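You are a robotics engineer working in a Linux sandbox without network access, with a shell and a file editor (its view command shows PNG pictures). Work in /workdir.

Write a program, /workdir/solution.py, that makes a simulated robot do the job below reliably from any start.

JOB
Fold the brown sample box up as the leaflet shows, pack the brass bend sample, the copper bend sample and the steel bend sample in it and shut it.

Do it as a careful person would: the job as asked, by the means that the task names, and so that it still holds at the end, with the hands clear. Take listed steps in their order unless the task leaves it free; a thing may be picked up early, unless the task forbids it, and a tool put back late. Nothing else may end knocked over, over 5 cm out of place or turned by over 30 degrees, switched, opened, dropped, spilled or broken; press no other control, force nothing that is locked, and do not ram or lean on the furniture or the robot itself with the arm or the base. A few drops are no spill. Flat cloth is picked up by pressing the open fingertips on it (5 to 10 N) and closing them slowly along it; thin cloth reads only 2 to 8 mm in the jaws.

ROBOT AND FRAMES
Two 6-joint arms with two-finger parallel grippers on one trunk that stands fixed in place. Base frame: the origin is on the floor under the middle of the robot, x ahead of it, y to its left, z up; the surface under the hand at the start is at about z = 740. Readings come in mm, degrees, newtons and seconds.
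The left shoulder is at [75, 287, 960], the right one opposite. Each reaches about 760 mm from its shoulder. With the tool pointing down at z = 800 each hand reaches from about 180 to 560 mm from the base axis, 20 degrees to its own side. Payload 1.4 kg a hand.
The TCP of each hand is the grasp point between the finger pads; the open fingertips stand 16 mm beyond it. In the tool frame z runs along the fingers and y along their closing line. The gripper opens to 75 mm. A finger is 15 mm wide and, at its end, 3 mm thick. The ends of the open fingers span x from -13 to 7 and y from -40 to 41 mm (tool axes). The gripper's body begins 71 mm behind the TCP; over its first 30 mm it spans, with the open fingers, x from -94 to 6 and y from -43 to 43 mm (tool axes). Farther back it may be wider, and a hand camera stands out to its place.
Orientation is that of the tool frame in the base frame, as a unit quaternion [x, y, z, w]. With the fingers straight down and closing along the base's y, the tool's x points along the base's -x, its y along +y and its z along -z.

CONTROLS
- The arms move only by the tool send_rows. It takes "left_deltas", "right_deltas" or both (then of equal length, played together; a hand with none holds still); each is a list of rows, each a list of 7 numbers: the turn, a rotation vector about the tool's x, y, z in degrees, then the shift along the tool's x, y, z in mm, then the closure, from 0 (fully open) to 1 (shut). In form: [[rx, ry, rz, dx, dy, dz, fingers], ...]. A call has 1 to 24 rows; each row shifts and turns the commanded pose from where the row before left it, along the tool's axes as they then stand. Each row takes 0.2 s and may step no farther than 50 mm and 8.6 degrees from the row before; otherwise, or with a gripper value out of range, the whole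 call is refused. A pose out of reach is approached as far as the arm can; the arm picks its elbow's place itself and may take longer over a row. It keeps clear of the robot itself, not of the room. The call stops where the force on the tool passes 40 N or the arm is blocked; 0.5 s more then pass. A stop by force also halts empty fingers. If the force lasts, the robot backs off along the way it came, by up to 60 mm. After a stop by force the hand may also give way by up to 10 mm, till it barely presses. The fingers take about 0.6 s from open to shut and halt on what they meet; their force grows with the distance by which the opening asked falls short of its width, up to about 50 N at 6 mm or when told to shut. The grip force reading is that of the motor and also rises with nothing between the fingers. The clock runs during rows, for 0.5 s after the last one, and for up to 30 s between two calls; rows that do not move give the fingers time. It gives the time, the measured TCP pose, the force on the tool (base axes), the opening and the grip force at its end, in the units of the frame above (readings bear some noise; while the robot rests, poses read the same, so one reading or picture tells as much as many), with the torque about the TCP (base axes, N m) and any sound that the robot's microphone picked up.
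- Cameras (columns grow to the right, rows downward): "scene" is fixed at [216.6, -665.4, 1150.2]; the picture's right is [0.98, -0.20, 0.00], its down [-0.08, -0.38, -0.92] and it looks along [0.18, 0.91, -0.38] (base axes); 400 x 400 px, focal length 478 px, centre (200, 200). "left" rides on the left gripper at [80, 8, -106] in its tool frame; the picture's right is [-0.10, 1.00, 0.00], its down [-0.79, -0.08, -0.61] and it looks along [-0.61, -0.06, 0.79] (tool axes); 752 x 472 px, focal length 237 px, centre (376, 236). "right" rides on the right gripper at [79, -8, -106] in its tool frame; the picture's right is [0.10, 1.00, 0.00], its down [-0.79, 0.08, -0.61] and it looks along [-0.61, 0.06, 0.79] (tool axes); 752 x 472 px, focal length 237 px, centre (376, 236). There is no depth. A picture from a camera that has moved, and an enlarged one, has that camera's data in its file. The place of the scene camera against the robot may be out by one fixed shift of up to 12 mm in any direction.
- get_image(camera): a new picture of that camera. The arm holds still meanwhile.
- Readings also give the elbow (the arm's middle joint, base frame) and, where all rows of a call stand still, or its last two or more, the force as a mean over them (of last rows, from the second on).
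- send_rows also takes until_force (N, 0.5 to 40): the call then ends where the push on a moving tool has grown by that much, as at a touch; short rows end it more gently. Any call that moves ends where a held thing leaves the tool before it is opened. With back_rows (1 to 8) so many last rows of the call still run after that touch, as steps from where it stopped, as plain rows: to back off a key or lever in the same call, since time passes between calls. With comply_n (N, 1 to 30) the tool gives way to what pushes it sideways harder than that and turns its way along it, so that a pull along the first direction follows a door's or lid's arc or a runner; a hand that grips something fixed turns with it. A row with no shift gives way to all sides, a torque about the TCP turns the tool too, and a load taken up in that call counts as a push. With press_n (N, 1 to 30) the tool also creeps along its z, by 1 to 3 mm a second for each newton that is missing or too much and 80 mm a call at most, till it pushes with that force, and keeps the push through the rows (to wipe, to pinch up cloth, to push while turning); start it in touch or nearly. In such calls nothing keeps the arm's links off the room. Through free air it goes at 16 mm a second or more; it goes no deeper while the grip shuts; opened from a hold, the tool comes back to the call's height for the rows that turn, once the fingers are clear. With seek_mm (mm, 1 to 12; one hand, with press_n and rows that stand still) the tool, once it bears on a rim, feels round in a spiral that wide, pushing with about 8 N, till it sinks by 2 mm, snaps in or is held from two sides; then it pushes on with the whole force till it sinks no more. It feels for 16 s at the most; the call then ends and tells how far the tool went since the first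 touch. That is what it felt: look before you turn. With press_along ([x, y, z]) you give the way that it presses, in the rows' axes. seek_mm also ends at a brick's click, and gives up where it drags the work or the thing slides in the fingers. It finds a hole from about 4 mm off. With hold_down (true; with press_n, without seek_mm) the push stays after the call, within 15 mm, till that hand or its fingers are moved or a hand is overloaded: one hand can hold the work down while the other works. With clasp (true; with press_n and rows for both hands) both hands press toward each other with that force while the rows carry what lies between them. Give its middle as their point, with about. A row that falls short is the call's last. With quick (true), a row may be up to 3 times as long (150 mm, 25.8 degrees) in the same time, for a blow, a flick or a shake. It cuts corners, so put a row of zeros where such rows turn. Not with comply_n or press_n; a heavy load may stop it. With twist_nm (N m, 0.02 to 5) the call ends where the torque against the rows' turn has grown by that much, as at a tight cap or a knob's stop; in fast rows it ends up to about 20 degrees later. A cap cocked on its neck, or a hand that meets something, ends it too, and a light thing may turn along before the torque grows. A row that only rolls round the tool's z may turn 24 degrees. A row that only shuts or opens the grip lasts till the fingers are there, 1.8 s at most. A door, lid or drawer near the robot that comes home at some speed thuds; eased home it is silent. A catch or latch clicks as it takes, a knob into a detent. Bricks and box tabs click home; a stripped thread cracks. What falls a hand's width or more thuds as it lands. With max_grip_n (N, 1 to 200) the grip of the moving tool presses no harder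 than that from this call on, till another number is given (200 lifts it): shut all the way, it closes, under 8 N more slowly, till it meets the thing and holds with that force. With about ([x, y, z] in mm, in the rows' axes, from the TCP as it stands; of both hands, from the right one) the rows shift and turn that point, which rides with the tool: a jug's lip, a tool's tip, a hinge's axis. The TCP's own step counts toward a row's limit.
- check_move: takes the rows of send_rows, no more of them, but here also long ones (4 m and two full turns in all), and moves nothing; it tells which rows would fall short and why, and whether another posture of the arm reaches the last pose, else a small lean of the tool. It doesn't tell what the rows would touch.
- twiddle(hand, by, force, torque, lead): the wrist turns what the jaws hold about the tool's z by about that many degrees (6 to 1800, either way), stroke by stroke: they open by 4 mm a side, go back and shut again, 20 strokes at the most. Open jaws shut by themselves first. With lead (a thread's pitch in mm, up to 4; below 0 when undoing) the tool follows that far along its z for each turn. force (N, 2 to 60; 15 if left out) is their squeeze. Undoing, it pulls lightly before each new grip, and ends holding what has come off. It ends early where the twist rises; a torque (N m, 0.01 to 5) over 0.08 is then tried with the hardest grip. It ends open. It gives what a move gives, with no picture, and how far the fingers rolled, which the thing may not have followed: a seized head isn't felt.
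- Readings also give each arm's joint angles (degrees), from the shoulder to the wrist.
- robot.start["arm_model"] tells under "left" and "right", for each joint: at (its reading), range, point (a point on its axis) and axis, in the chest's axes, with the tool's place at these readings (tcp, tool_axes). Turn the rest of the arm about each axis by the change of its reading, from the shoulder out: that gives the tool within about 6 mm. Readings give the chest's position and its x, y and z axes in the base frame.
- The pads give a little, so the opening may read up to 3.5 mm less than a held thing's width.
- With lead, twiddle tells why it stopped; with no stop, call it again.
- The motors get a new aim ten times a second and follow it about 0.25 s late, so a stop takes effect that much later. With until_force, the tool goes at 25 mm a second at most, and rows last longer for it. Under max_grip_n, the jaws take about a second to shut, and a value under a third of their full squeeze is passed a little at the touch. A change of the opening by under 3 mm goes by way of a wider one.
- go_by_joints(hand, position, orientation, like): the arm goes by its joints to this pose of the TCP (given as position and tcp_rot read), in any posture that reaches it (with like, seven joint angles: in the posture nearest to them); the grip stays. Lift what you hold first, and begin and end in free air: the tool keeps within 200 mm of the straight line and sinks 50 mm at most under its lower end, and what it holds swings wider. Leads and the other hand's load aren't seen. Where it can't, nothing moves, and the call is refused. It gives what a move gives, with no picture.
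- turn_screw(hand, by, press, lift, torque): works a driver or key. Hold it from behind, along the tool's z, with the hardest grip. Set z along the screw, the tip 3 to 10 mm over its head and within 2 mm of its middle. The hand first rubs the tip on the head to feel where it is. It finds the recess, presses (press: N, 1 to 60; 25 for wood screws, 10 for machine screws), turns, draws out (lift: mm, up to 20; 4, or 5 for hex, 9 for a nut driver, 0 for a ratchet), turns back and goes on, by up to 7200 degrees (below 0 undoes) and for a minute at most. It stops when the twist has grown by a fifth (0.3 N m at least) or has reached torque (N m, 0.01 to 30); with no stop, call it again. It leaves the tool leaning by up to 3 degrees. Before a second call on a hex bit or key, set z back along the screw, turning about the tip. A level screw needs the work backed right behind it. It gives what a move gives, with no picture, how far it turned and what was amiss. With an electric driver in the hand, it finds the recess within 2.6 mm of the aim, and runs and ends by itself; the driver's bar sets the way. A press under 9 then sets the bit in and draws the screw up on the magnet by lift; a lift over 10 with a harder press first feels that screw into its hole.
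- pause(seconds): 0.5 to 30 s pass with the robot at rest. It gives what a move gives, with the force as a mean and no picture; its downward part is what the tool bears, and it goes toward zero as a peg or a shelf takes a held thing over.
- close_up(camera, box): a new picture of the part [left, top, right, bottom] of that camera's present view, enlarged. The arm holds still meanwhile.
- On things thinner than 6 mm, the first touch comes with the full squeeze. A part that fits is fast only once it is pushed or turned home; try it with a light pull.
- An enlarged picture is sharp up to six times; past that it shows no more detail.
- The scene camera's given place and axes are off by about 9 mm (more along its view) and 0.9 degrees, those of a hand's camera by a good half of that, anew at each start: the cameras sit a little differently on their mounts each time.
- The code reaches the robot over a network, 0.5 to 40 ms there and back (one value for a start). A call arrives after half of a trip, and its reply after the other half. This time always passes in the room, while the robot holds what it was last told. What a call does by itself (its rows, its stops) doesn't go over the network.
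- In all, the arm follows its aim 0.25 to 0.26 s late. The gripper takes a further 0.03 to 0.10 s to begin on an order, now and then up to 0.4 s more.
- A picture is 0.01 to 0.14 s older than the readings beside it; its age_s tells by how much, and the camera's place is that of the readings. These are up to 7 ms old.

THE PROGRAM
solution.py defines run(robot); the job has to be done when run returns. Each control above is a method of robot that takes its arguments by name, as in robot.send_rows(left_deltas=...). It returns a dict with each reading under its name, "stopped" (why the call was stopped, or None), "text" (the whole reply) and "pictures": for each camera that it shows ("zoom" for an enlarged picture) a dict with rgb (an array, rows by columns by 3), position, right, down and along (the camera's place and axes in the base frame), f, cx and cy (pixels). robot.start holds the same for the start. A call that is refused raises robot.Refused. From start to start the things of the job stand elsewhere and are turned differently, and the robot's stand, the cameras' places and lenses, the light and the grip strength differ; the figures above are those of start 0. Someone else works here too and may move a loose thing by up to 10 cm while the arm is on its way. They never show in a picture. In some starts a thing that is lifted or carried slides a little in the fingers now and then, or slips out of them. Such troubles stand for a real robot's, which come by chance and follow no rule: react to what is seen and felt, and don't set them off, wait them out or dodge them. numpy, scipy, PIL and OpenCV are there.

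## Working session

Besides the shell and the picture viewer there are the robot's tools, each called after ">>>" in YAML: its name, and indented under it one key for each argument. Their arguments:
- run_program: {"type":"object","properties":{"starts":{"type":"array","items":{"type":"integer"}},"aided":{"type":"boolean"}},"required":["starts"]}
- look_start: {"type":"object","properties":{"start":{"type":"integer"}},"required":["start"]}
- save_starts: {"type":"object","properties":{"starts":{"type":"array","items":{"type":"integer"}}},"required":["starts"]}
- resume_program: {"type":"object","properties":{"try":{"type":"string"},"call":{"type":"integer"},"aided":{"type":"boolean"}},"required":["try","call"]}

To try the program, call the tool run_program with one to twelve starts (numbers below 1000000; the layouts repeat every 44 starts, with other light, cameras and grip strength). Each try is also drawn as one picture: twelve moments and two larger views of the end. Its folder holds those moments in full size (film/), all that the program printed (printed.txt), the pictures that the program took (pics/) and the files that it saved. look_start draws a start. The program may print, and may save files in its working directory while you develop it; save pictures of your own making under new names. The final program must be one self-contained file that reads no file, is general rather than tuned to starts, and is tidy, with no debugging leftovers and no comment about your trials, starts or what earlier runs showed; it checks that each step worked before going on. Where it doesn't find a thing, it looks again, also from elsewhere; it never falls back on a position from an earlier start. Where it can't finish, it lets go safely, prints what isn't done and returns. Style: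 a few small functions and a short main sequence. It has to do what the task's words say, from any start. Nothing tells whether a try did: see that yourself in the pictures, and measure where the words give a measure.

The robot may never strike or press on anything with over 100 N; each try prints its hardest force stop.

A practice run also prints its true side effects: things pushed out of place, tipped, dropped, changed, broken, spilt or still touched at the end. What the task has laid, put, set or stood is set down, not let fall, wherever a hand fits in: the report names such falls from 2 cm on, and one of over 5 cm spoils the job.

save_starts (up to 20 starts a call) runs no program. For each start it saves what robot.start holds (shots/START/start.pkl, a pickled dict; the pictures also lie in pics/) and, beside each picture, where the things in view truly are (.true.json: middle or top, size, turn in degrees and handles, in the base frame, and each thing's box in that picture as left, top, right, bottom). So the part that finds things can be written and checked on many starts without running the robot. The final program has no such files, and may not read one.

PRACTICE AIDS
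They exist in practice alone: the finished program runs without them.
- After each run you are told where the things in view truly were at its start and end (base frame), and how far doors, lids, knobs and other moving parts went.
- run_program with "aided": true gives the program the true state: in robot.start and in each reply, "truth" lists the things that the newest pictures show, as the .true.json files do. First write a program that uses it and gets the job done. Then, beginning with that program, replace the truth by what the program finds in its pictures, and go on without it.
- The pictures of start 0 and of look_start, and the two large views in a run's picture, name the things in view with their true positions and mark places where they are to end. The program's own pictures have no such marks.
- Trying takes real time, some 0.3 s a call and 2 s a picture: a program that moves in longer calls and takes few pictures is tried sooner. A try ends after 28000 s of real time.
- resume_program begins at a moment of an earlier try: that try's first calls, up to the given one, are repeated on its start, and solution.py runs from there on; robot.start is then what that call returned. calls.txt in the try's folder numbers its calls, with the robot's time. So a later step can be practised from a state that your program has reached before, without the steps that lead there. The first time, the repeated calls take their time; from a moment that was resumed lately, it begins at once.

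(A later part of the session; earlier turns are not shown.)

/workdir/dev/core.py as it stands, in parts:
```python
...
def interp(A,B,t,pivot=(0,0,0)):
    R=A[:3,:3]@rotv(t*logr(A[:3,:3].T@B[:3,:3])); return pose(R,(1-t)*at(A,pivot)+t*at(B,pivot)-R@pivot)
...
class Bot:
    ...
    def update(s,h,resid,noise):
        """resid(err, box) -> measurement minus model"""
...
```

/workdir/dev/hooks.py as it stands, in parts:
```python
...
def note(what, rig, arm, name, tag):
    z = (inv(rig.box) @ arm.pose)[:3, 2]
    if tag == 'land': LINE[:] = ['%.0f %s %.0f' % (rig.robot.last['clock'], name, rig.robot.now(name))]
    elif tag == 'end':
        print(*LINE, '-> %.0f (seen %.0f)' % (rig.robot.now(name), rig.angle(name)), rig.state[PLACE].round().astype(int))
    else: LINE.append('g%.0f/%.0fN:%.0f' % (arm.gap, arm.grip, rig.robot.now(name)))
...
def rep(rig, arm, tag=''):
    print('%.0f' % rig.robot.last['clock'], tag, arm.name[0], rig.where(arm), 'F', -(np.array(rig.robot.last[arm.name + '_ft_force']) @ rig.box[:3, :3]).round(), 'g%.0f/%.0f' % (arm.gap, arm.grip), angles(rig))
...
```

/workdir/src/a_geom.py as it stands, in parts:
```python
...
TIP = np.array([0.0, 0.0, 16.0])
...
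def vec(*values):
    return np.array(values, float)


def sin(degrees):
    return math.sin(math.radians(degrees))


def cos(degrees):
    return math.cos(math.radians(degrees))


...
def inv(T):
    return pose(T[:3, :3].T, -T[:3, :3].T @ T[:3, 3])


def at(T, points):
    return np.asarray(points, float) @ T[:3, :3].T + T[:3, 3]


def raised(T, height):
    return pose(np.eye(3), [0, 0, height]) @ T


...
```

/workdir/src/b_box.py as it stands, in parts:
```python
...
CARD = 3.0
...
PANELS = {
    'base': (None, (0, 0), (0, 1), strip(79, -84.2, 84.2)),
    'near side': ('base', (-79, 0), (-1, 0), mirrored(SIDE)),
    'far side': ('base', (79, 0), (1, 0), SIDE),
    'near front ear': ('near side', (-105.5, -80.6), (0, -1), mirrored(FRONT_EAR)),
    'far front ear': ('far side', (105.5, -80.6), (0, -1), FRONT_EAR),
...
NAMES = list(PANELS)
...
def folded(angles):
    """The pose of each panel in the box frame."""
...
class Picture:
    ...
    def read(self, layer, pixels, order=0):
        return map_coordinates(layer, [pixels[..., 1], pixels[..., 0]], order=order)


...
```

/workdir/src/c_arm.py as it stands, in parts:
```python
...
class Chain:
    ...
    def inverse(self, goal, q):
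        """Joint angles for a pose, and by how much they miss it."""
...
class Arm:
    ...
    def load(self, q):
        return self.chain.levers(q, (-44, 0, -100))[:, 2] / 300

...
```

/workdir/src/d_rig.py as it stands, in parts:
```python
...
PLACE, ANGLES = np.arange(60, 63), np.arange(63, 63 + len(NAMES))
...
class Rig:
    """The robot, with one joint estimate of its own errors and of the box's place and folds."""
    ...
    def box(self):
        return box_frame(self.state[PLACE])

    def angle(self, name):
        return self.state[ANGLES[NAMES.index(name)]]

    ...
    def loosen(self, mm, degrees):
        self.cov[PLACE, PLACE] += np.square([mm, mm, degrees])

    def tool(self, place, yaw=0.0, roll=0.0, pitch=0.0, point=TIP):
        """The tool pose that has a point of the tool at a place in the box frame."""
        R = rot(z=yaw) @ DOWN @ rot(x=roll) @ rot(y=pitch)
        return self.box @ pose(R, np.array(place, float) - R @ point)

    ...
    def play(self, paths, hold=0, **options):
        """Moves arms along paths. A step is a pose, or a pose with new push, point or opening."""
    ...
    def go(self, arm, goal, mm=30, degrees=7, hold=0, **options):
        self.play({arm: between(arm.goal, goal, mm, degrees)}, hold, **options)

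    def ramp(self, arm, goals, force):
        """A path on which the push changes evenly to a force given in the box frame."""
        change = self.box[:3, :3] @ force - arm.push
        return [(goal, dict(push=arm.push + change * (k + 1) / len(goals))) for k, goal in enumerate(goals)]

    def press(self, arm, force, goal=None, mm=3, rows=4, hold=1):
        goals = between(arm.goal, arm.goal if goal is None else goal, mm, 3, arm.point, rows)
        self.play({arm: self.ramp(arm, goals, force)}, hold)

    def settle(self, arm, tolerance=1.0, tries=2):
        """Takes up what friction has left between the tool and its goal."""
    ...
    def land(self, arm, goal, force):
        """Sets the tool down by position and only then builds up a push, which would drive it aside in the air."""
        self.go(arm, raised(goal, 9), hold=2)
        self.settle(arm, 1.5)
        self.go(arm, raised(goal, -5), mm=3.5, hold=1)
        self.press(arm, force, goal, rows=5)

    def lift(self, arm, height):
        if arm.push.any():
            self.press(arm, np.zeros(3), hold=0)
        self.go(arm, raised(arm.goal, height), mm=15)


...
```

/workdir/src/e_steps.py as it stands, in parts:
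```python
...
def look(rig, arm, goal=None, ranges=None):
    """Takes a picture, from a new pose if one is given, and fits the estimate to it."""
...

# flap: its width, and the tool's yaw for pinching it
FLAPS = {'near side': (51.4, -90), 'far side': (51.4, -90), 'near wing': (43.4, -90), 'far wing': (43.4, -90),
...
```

>>> resume_program:
  try: "041_start13"
  call: 80
  aided: true

```text
start 13: the program ran to its end; ended at 209 s after 206 calls; force stops 0; side effects: none; picture: runs/043_start13/film.png
truly, at the start (base frame, mm): brown sample box middle [410.0, 108.0, 742.0], turned -9.0 degrees; brass bend sample middle [328.0, -221.0, 749.0], turned 119.0 degrees; brown sample box inside top [411.0, 110.0, 743.0], turned -9.0 degrees; copper bend sample middle [410.0, -242.0, 749.0], turned 131.0 degrees; steel bend sample middle [470.0, -155.0, 749.0], turned -16.0 degrees; brown sample box left front ear middle [289.0, 16.0, 742.0], turned to 0.0 degrees (shut 90.0, open 0.0); brown sample box left side middle [307.0, 125.0, 742.0], turned to -0.0 degrees (shut 90.0, open 0.0); brown sample box front wall middle [393.0, 0.0, 742.0], turned to 0.0 degrees (shut 90.0, open 0.0); brown sample box wall top middle [388.0, -29.0, 742.0], turned to 0.0 degrees (shut 90.0, open 0.0); brown sample box inner wall middle [383.0, -57.0, 742.0], turned to 0.0 degrees (shut 90.0, open 0.0); brown sample box left back ear middle [325.0, 233.0, 742.0], turned to -0.0 degrees (shut 90.0, open 0.0); brown sample box back wall middle [428.0, 216.0, 742.0], turned to -0.1 degrees (shut 90.0, open 0.0); brown sample box right front ear middle [496.0, -17.0, 742.0], turned to 0.0 degrees (shut 90.0, open 0.0); brown sample box right side middle [514.0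, 91.0, 742.0], turned to -0.0 degrees (shut 90.0, open 0.0); brown sample box left lid wing middle [353.0, 338.0, 741.0], turned to 0.0 degrees (shut 90.0, open 0.0); brown sample box right back ear middle [531.0, 199.0, 742.0], turned to -0.0 degrees (shut 90.0, open 0.0)
truly, at the end (base frame, mm): brown sample box middle [387.0, 119.0, 742.0], turned -7.0 degrees; brass bend sample middle [328.0, -221.0, 749.0], turned 119.0 degrees; brown sample box inside top [387.0, 121.0, 743.0], turned -7.0 degrees; copper bend sample middle [410.0, -242.0, 749.0], turned 131.0 degrees; steel bend sample middle [470.0, -155.0, 749.0], turned -16.0 degrees; brown sample box left lid wing middle [320.0, 346.0, 748.0], turned to 18.2 degrees (shut 90.0, open 0.0); brown sample box lid middle [412.0, 332.0, 741.0], turned to 0.1 degrees (shut 90.0, open 0.0); brown sample box lid flap middle [424.0, 431.0, 747.0], turned to 13.9 degrees (shut 90.0, open 0.0); brown sample box right lid wing middle [505.0, 324.0, 747.0], turned to 16.4 degrees (shut 90.0, open 0.0); brown sample box back wall middle [400.0, 228.0, 742.0], turned to -0.1 degrees (shut 90.0, open 0.0); brown sample box left back ear middle [296.0, 240.0, 747.0], turned to -0.0 degrees (shut 90.0, open 0.0); brown sample box right back ear middle [502.0, 215.0, 748.0], turned to 0.1 degrees (shut 90.0, open 0.0); brown sample box left side middle [283.0, 132.0, 747.0], turned to 12.7 degrees (shut 90.0, open 0.0); blue model gripper middle [325.0, 658.0, 753.0], turned 90.0 degrees; blue model gripper middle [410.0, 670.0, 753.0], turned 90.0 degrees; brown sample box right side middle [490.0, 107.0, 748.0], turned to 14.8 degrees (shut 90.0, open 0.0)
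truly, parts that move: brown sample box left front ear turns from 90 (shut) to 0 (open) degrees: 0 at the start, 0 to 0.1 on the way, 0.1 at the end; brown sample box left side turns from 90 (shut) to 0 (open) degrees: -0 at the start, -0 to 36.5 on the way, 12.7 at the end; brown sample box front wall turns from 90 (shut) to 0 (open) degrees: 0 at the start, 0 to 0.3 on the way, 0.3 at the end; brown sample box wall top turns from 90 (shut) to 0 (open) degrees: 0 at the start, 0 to 0 on the way, -0 at the end; brown sample box inner wall turns from 90 (shut) to 0 (open) degrees: 0 at the start, 0 to 0 on the way, -0 at the end; brown sample box left back ear turns from 90 (shut) to 0 (open) degrees: -0 at the start, -0 to 0.1 on the way, -0 at the end; brown sample box back wall turns from 90 (shut) to 0 (open) degrees: -0.1 at the start, -0.3 to 0.3 on the way, -0.1 at the end; brown sample box right front ear turns from 90 (shut) to 0 (open) degrees: 0 at the start, 0 to 0.1 on the way, 0.1 at the end
70 near side 0 g70/13N:1 g65/7N:36 -> 13 (seen 12) [385 119  -7]
89 near wing 0 g68/12N:1 g56/0N:3 -> 3 (seen 2) [385 119  -7]
106 near wing 3 g69/13N:4 g62/7N:47 -> 18 (seen 18) [384 119  -7]
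124 far wing 0 g67/14N:0 g52/0N:4 -> 4 (seen 7) [384 119  -7]
142 far wing 4 g66/15N:5 g56/3N:40 -> 16 (seen 19) [381 118  -6]
161 far side 0 g68/15N:0 g55/0N:6 -> 6 (seen 6) [383 118  -6]
180 far side 6 g67/13N:7 g54/0N:33 -> 15 (seen 15) [379 118  -7]
200 tuck 0 g64/3N:0 g49/0N:14 -> 14 (seen 15) [380 116  -7]
CKPT started 286
```

```bash
cd /workdir
python3 - <<'E'
p='/workdir/src/e_steps.py'; s=open(p).read()
s=s[:s.index("# flap: its width")]+'''# flap: its width, and the tool's yaw for bending it
FLAPS = {'near side': (51.4, -90), 'far side': (51.4, -90), 'near wing': (43.4, -90), 'far wing': (43.4, -90),
         'tuck': (41.6, 0), 'inner wall': (48.5, 0)}


def flap(name):
    """A flap's width, the tool's yaw, a point of the crease, the way out, and which finger is the inner one."""
    width, yaw = FLAPS[name]
    _, hinge, outward, _ = PANELS[name]
    return width, yaw, vec(*hinge, 0), vec(*outward, 0), -np.sign(np.dot(outward, (-sin(yaw), cos(yaw))))


def look_at_flap(rig, arm, name, low, high):
    _, yaw, hinge, outward, _ = flap(name)
    arm.point, arm.opening = TIP, 75
    rig.loosen(4, 2)
    view = hinge - 40 * outward - 40 * vec(cos(yaw), sin(yaw), 0) + (0, 0, 85)
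    look(rig, arm, rig.tool(view, yaw), {name: (max(low, 0), high)})


def pinch(rig, arm, name):
    """Gives a flat flap its first bend with one hand.

    The inner fingertip stands on the card inside the crease, the outer finger closes on the flap's edge,
    and the hand rolls about the inner tip. The crease keeps a part of the bend.
    """
    width, yaw, hinge, outward, inner = flap(name)
    start = max(rig.angle(name), 0)
    anchor = hinge - outward * (71.5 - width * cos(start) - 1.5 * sin(start)) + (0, 0, CARD)

    def step(roll, gap, opening):
        point = vec(0, inner * (gap / 2 + 2.5), 16)
        return rig.tool(anchor, yaw, inner * roll, 0, point), dict(point=point, opening=opening)

    roll = -2.3 if start < 6 else -1.0
    goal, changes = step(roll, 75, 75)
    vars(arm).update(changes)
    rig.go(arm, raised(goal, 75))
    rig.land(arm, goal, (0, 0, -22))
    rig.press(arm, outward * (2 * outward[0] - 2) + (0, 0, -22), rows=2, hold=0)
    note('pinch', rig, arm, name, 'land')
    rig.play({arm: [step(roll, 72, 63), step(roll, 69, 63)]}, 1, max_grip_n=13)
    note('pinch', rig, arm, name, 'shut')
    gap = arm.gap
    rig.play({arm: [step(r, gap - 2, gap - 6 - 4 * (k // 2)) for k, r in enumerate(np.linspace(roll, 24, 7)[1:])]}, max_grip_n=12)
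    note('pinch', rig, arm, name, '')
    rig.play({arm: [step(r, min(arm.gap + (24 - r) / 12 * (75 - arm.gap), 75), 75) for r in np.arange(20, -1, -4)]})
    rig.lift(arm, 20 + width * sin(start + 20))
    look_at_flap(rig, arm, name, start - 8, start + 30)
    note('pinch', rig, arm, name, 'end')


def hold(rig, arm, place):
    """Presses the card down with the shut fingers, leaning away from the other hand."""
    arm.opening, arm.point = 0, TIP
    goal = rig.tool((*place, CARD), 0, 30 if arm is rig.left else -30, 10)
    rig.go(arm, raised(goal, 85), max_grip_n=20)
    rig.land(arm, goal, (0, 0, -14))


def release(rig, arm):
    rig.lift(arm, 85)
    arm.opening = 75


def sweep(rig, arm, holder, name):
    """Folds a flap that has its first bend far over, with the flat face of the outer finger."""
    width, yaw, hinge, outward, inner = flap(name)
    start = rig.angle(name)
    arm.opening, arm.point = 75, vec(0, -inner * 37.5, 16)

    def step(angle, share=1.0, away=0.0):
        if angle < 90:
            out = width * cos(angle) + 1.5 * sin(angle)
            up = max(1, 1.5 + width * sin(angle) - np.interp(angle, [12, 40, 90], [11, 16, 11]))
            force = -outward * np.interp(angle, [40, 70, 90], [8.5, 6, 5.6]) + (0, 0, np.interp(angle, [12, 25, 35], [0, 1.2, 0]))
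        else:
            out, up = (width - 10.4) * cos(angle) + 1.5 * sin(angle), 1.5 + (width - 10.4) * sin(angle) - 1.5 * cos(angle)
            force = 5.6 * (-outward * sin(angle) + (0, 0, cos(angle)))
        place = hinge + outward * (out + away) + (0, 0, up) + (0, 25 if 'side' in name else 7 * abs(outward[0]), 0)
        return rig.tool(place, yaw, -3 * inner, -15 * abs(outward[0]), arm.point), dict(push=rig.box[:3, :3] @ force * share)

    goal = step(start, away=9)[0]
    rig.go(arm, raised(goal, 70))
    rig.go(arm, raised(goal, 12), mm=15, hold=1)
    rig.go(arm, goal, mm=4, hold=1)
    rig.settle(arm, 1.5)
    touch = [step(start, share, 9 * max(1 - 2 * share, 0)) for share in np.linspace(0, 1, 7)[1:]]
    rig.play({arm: touch, holder: rig.ramp(holder, [holder.goal] * 6, 3 * outward + (0, 0, -14))})
    rep(rig, arm, 'touch')
    rig.play({arm: [step(angle) for angle in np.linspace(start, 145, 25)[1:]]})
    rep(rig, arm, 'over')
    back = [step(angle, max(0, (angle - 100) / 45)) for angle in np.linspace(145, 55, 11)[1:]]
    rig.play({arm: back, holder: rig.ramp(holder, [holder.goal] * 10, (0, 0, -14))})
    rig.lift(arm, 45)


# the shut fingers' corners, at the tip and where they pass a wall's top edge
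FINGER_CORNERS = np.array([(x, y * way, z) for x, y, z in ((6, 2.5, 16), (-6, 2.5, 16), (6, 7, -4), (-23, 7, -4)) for way in (1, -1)])


def fold_ear(rig, arm, name):
    """Leads an ear round its upright crease with the shut fingertips, the side standing."""
    k, (u, v) = NAMES.index(name), PANELS[name][1]
    yaw = -90 if arm is rig.left else 90
    arm.opening, arm.point = 0, TIP
    corners = (FINGER_CORNERS - TIP) @ (inv(rig.box) @ rig.tool(np.zeros(3), yaw, 0, -22))[:3, :3].T

    def step(angle, force):
        angles = rig.state[ANGLES]
        angles[k] = angle
        T = folded(angles)[k]
        place = at(T, (np.sign(u) * 108, v + np.sign(v) * 42, 0)) - T[:3, 2] * (corners @ T[:3, 2]).max()
        return rig.tool(place, yaw, 0, -22), dict(push=rig.box[:3, :3] @ T[:3, 2] * force)

    start = rig.angle(name) - 20
    goal = step(start, 0)[0]
    rig.go(arm, raised(goal, 55), max_grip_n=20)
    rig.go(arm, goal, mm=12)
    rig.play({arm: [step(angle, 1.5) for angle in np.linspace(start, 158, 23)[1:]]}, 1)
    rep(rig, arm, 'ear')
    rig.play({arm: [step(angle, 0) for angle in np.linspace(158, 55, 9)[1:]]})
    rig.lift(arm, 50)
'''
open(p,'w').write(s)
E
cat > dev/reach2.py <<'E'
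import pickle,sys,glob
for f in sorted(glob.glob('/workdir/src/[a-y]_*.py')): exec(open(f).read())
class Rb: start=pickle.load(open('/workdir/shots/13/start.pkl','rb'))
rig=Rig(Rb); L,R=rig.left,rig.right
def margin(h,T):
    best=(-99,'x')
    for q6 in(0,-90,90):
        q,e=h.chain.inverse(T,np.radians([0,40,90,40,90,q6])); q,e=h.chain.inverse(T,q)
        m=np.degrees(np.minimum(q-h.chain.limits[:,0],h.chain.limits[:,1]-q)); m[2]=min(m[2],167-np.degrees(q[2]))
        best=max(best,(m.min() if e<1 else -e,str(m.argmin()+1)))
    return best
def study(items,xs=(360,395,430),ys=(100,175,250),yaw=0):
    for name,h,*a in items:
        out=[]
        for x in xs:
            for y in ys: rig.state[PLACE]=(x,y,yaw); m,j=margin(h,rig.tool(*a)); out.append('%4.0f:%s'%(m,j))
            out.append('|')
        print('%-16s'%name,h.name[0],' '.join(out))
E
cat > /tmp/r2.py <<'E'
exec(open('/workdir/dev/reach2.py').read())
study([('holdR',R,(0,-35,3),0,-30,10),('holdR p-10',R,(0,-35,3),0,-30,-10),('holdR p-20',R,(0,-35,3),0,-33,-20),('holdL',L,(0,15,3),0,30,10),('holdL p0',L,(0,15,3),0,30,-5),
('ffe start',R,(112,-120,28),90,0,-22),('ffe start r',R,(112,-120,28),90,15,-22),('ffe start r-',R,(112,-120,28),90,-15,-22),('ffe end',R,(55,-45,33),90,0,-22),('nfe start',R,(-112,-120,28),90,0,-22),('nfe end',R,(-55,-45,33),90,0,-22),
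('fbe start',L,(112,120,28),-90,0,-22),('fbe end',L,(55,45,33),-90,0,-22),('nbe start',L,(-112,120,28),-90,0,-22),('nbe end',L,(-55,45,33),-90,0,-22),
('pinch in',R,(0,-155,3),0,-2,0),('pinch in r',R,(0,-150,15),0,24,0),('under',R,(0,-178,3),0,-50,0),('over',R,(0,-46,54),0,-20,0),('squeeze',R,(0,-80,20),0,0,0),('squeeze p',R,(0,-80,20),0,0,-15),
('far sweep',L,(102,25,3),-90,3,-15),('near sweep',L,(-102,25,3),-90,-3,-15),('far pinch',L,(100,0,3),-90,2,0)])
E
python3 /tmp/r2.py
```

```text
holdR            r   55:4   48:4  -12:3 |   47:4   35:3  -37:3 |   36:4  -17:3  -57:3 |
holdR p-10       r   61:3   64:6   54:2 |   70:2   61:2   47:2 |   65:2   55:2   26:3 |
holdR p-20       r   50:3   60:6   56:6 |   57:3   63:6   55:2 |   66:3   62:2   50:2 |
holdL            l   53:4   47:4   40:4 |   47:4   41:4   34:4 |   39:4   34:4   27:4 |
holdL p0         l   45:3   44:3   48:3 |   55:3   54:3   58:5 |   60:5   58:5   54:4 |
ffe start        r   45:4   36:4  -23:3 |   36:4   -4:3  -48:3 |   20:4  -34:3  -67:3 |
ffe start r      r   62:6   62:4   46:3 |   60:6   56:4   12:3 |   57:4   44:3  -27:3 |
ffe start r-     r   12:4  -28:4  -60:3 |  -19:4  -52:4  -95:4 |  -47:4  -86:3  -99:x |
ffe end          r   49:4   35:4  -33:3 |   41:4   -9:3  -57:3 |   31:4  -33:3  -82:3 |
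nfe start        r   39:3   55:3   62:4 |   45:3   61:3   59:4 |   52:3   63:4   55:4 |
nfe end          r   64:4   56:4   40:4 |   60:4   51:4   23:3 |   55:4   45:4  -16:3 |
fbe start        l   36:6   25:6   14:6 |   35:6   25:6   15:6 |   32:4   25:6   16:6 |
fbe end          l   49:6   37:6   24:6 |   47:6   36:6   24:6 |   45:4   36:6   25:6 |
nbe start        l   14:3   15:3   -4:6 |   22:3   22:6    3:6 |   30:3   23:6    6:6 |
nbe end          l   32:3   28:3   22:6 |   40:3   36:3   23:6 |   49:3   38:6   24:6 |
pinch in         r   48:4   39:4   24:4 |   42:4   33:4  -23:4 |   36:4   24:4  -32:4 |
pinch in r       r   14:4  -30:3  -54:4 |    7:4  -34:4  -67:4 |  -13:4  -47:4  -80:4 |
under            r   40:5   44:5   49:5 |   40:5   43:5   47:5 |   39:5   42:5   46:5 |
over             r   51:4   42:4  -10:3 |   45:4   34:4  -26:4 |   37:4   -5:4  -52:3 |
squeeze          r   34:4   17:4  -38:4 |   27:4  -15:4  -67:4 |   17:4  -37:4  -89:4 |
squeeze p        r   53:4   40:4  -13:3 |   49:4   35:4  -30:3 |   44:4   26:4  -44:4 |
far sweep        l   45:4   42:6   31:6 |   37:4   39:4   31:6 |   28:4   31:4   30:4 |
near sweep       l   24:3   15:3   11:3 |   31:3   23:3   20:3 |   39:3   31:3   28:3 |
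far pinch        l   33:4   40:4   41:6 |   25:4   33:4   38:4 |   -2:4   24:4   30:4 |
```

```bash
cd /workdir && ls && ls src dev && wc -l src/*.py
```

```text
__pycache__
dev
pics
runs
shots
solution.py
src
start0
dev:
calprep.py
core.py
e1.py
e10.py
e11.py
e12.py
e13.py
e14.py
e2.py
e3.py
e4.py
e5.py
e6.py
e7.py
e8.py
e9.py
hooks.py
kin.py
lg.py
lib0.py
mk
mk2
mock.py
mock2.py
mont.py
reach.py
reach2.py
t_fit.py
top.py
vis0.py
vis1.py
x1.py
x2.py
x3.py

src:
a_geom.py
b_box.py
c_arm.py
d_rig.py
e_steps.py
   82 src/a_geom.py
  176 src/b_box.py
  135 src/c_arm.py
  239 src/d_rig.py
  178 src/e_steps.py
  810 total
```

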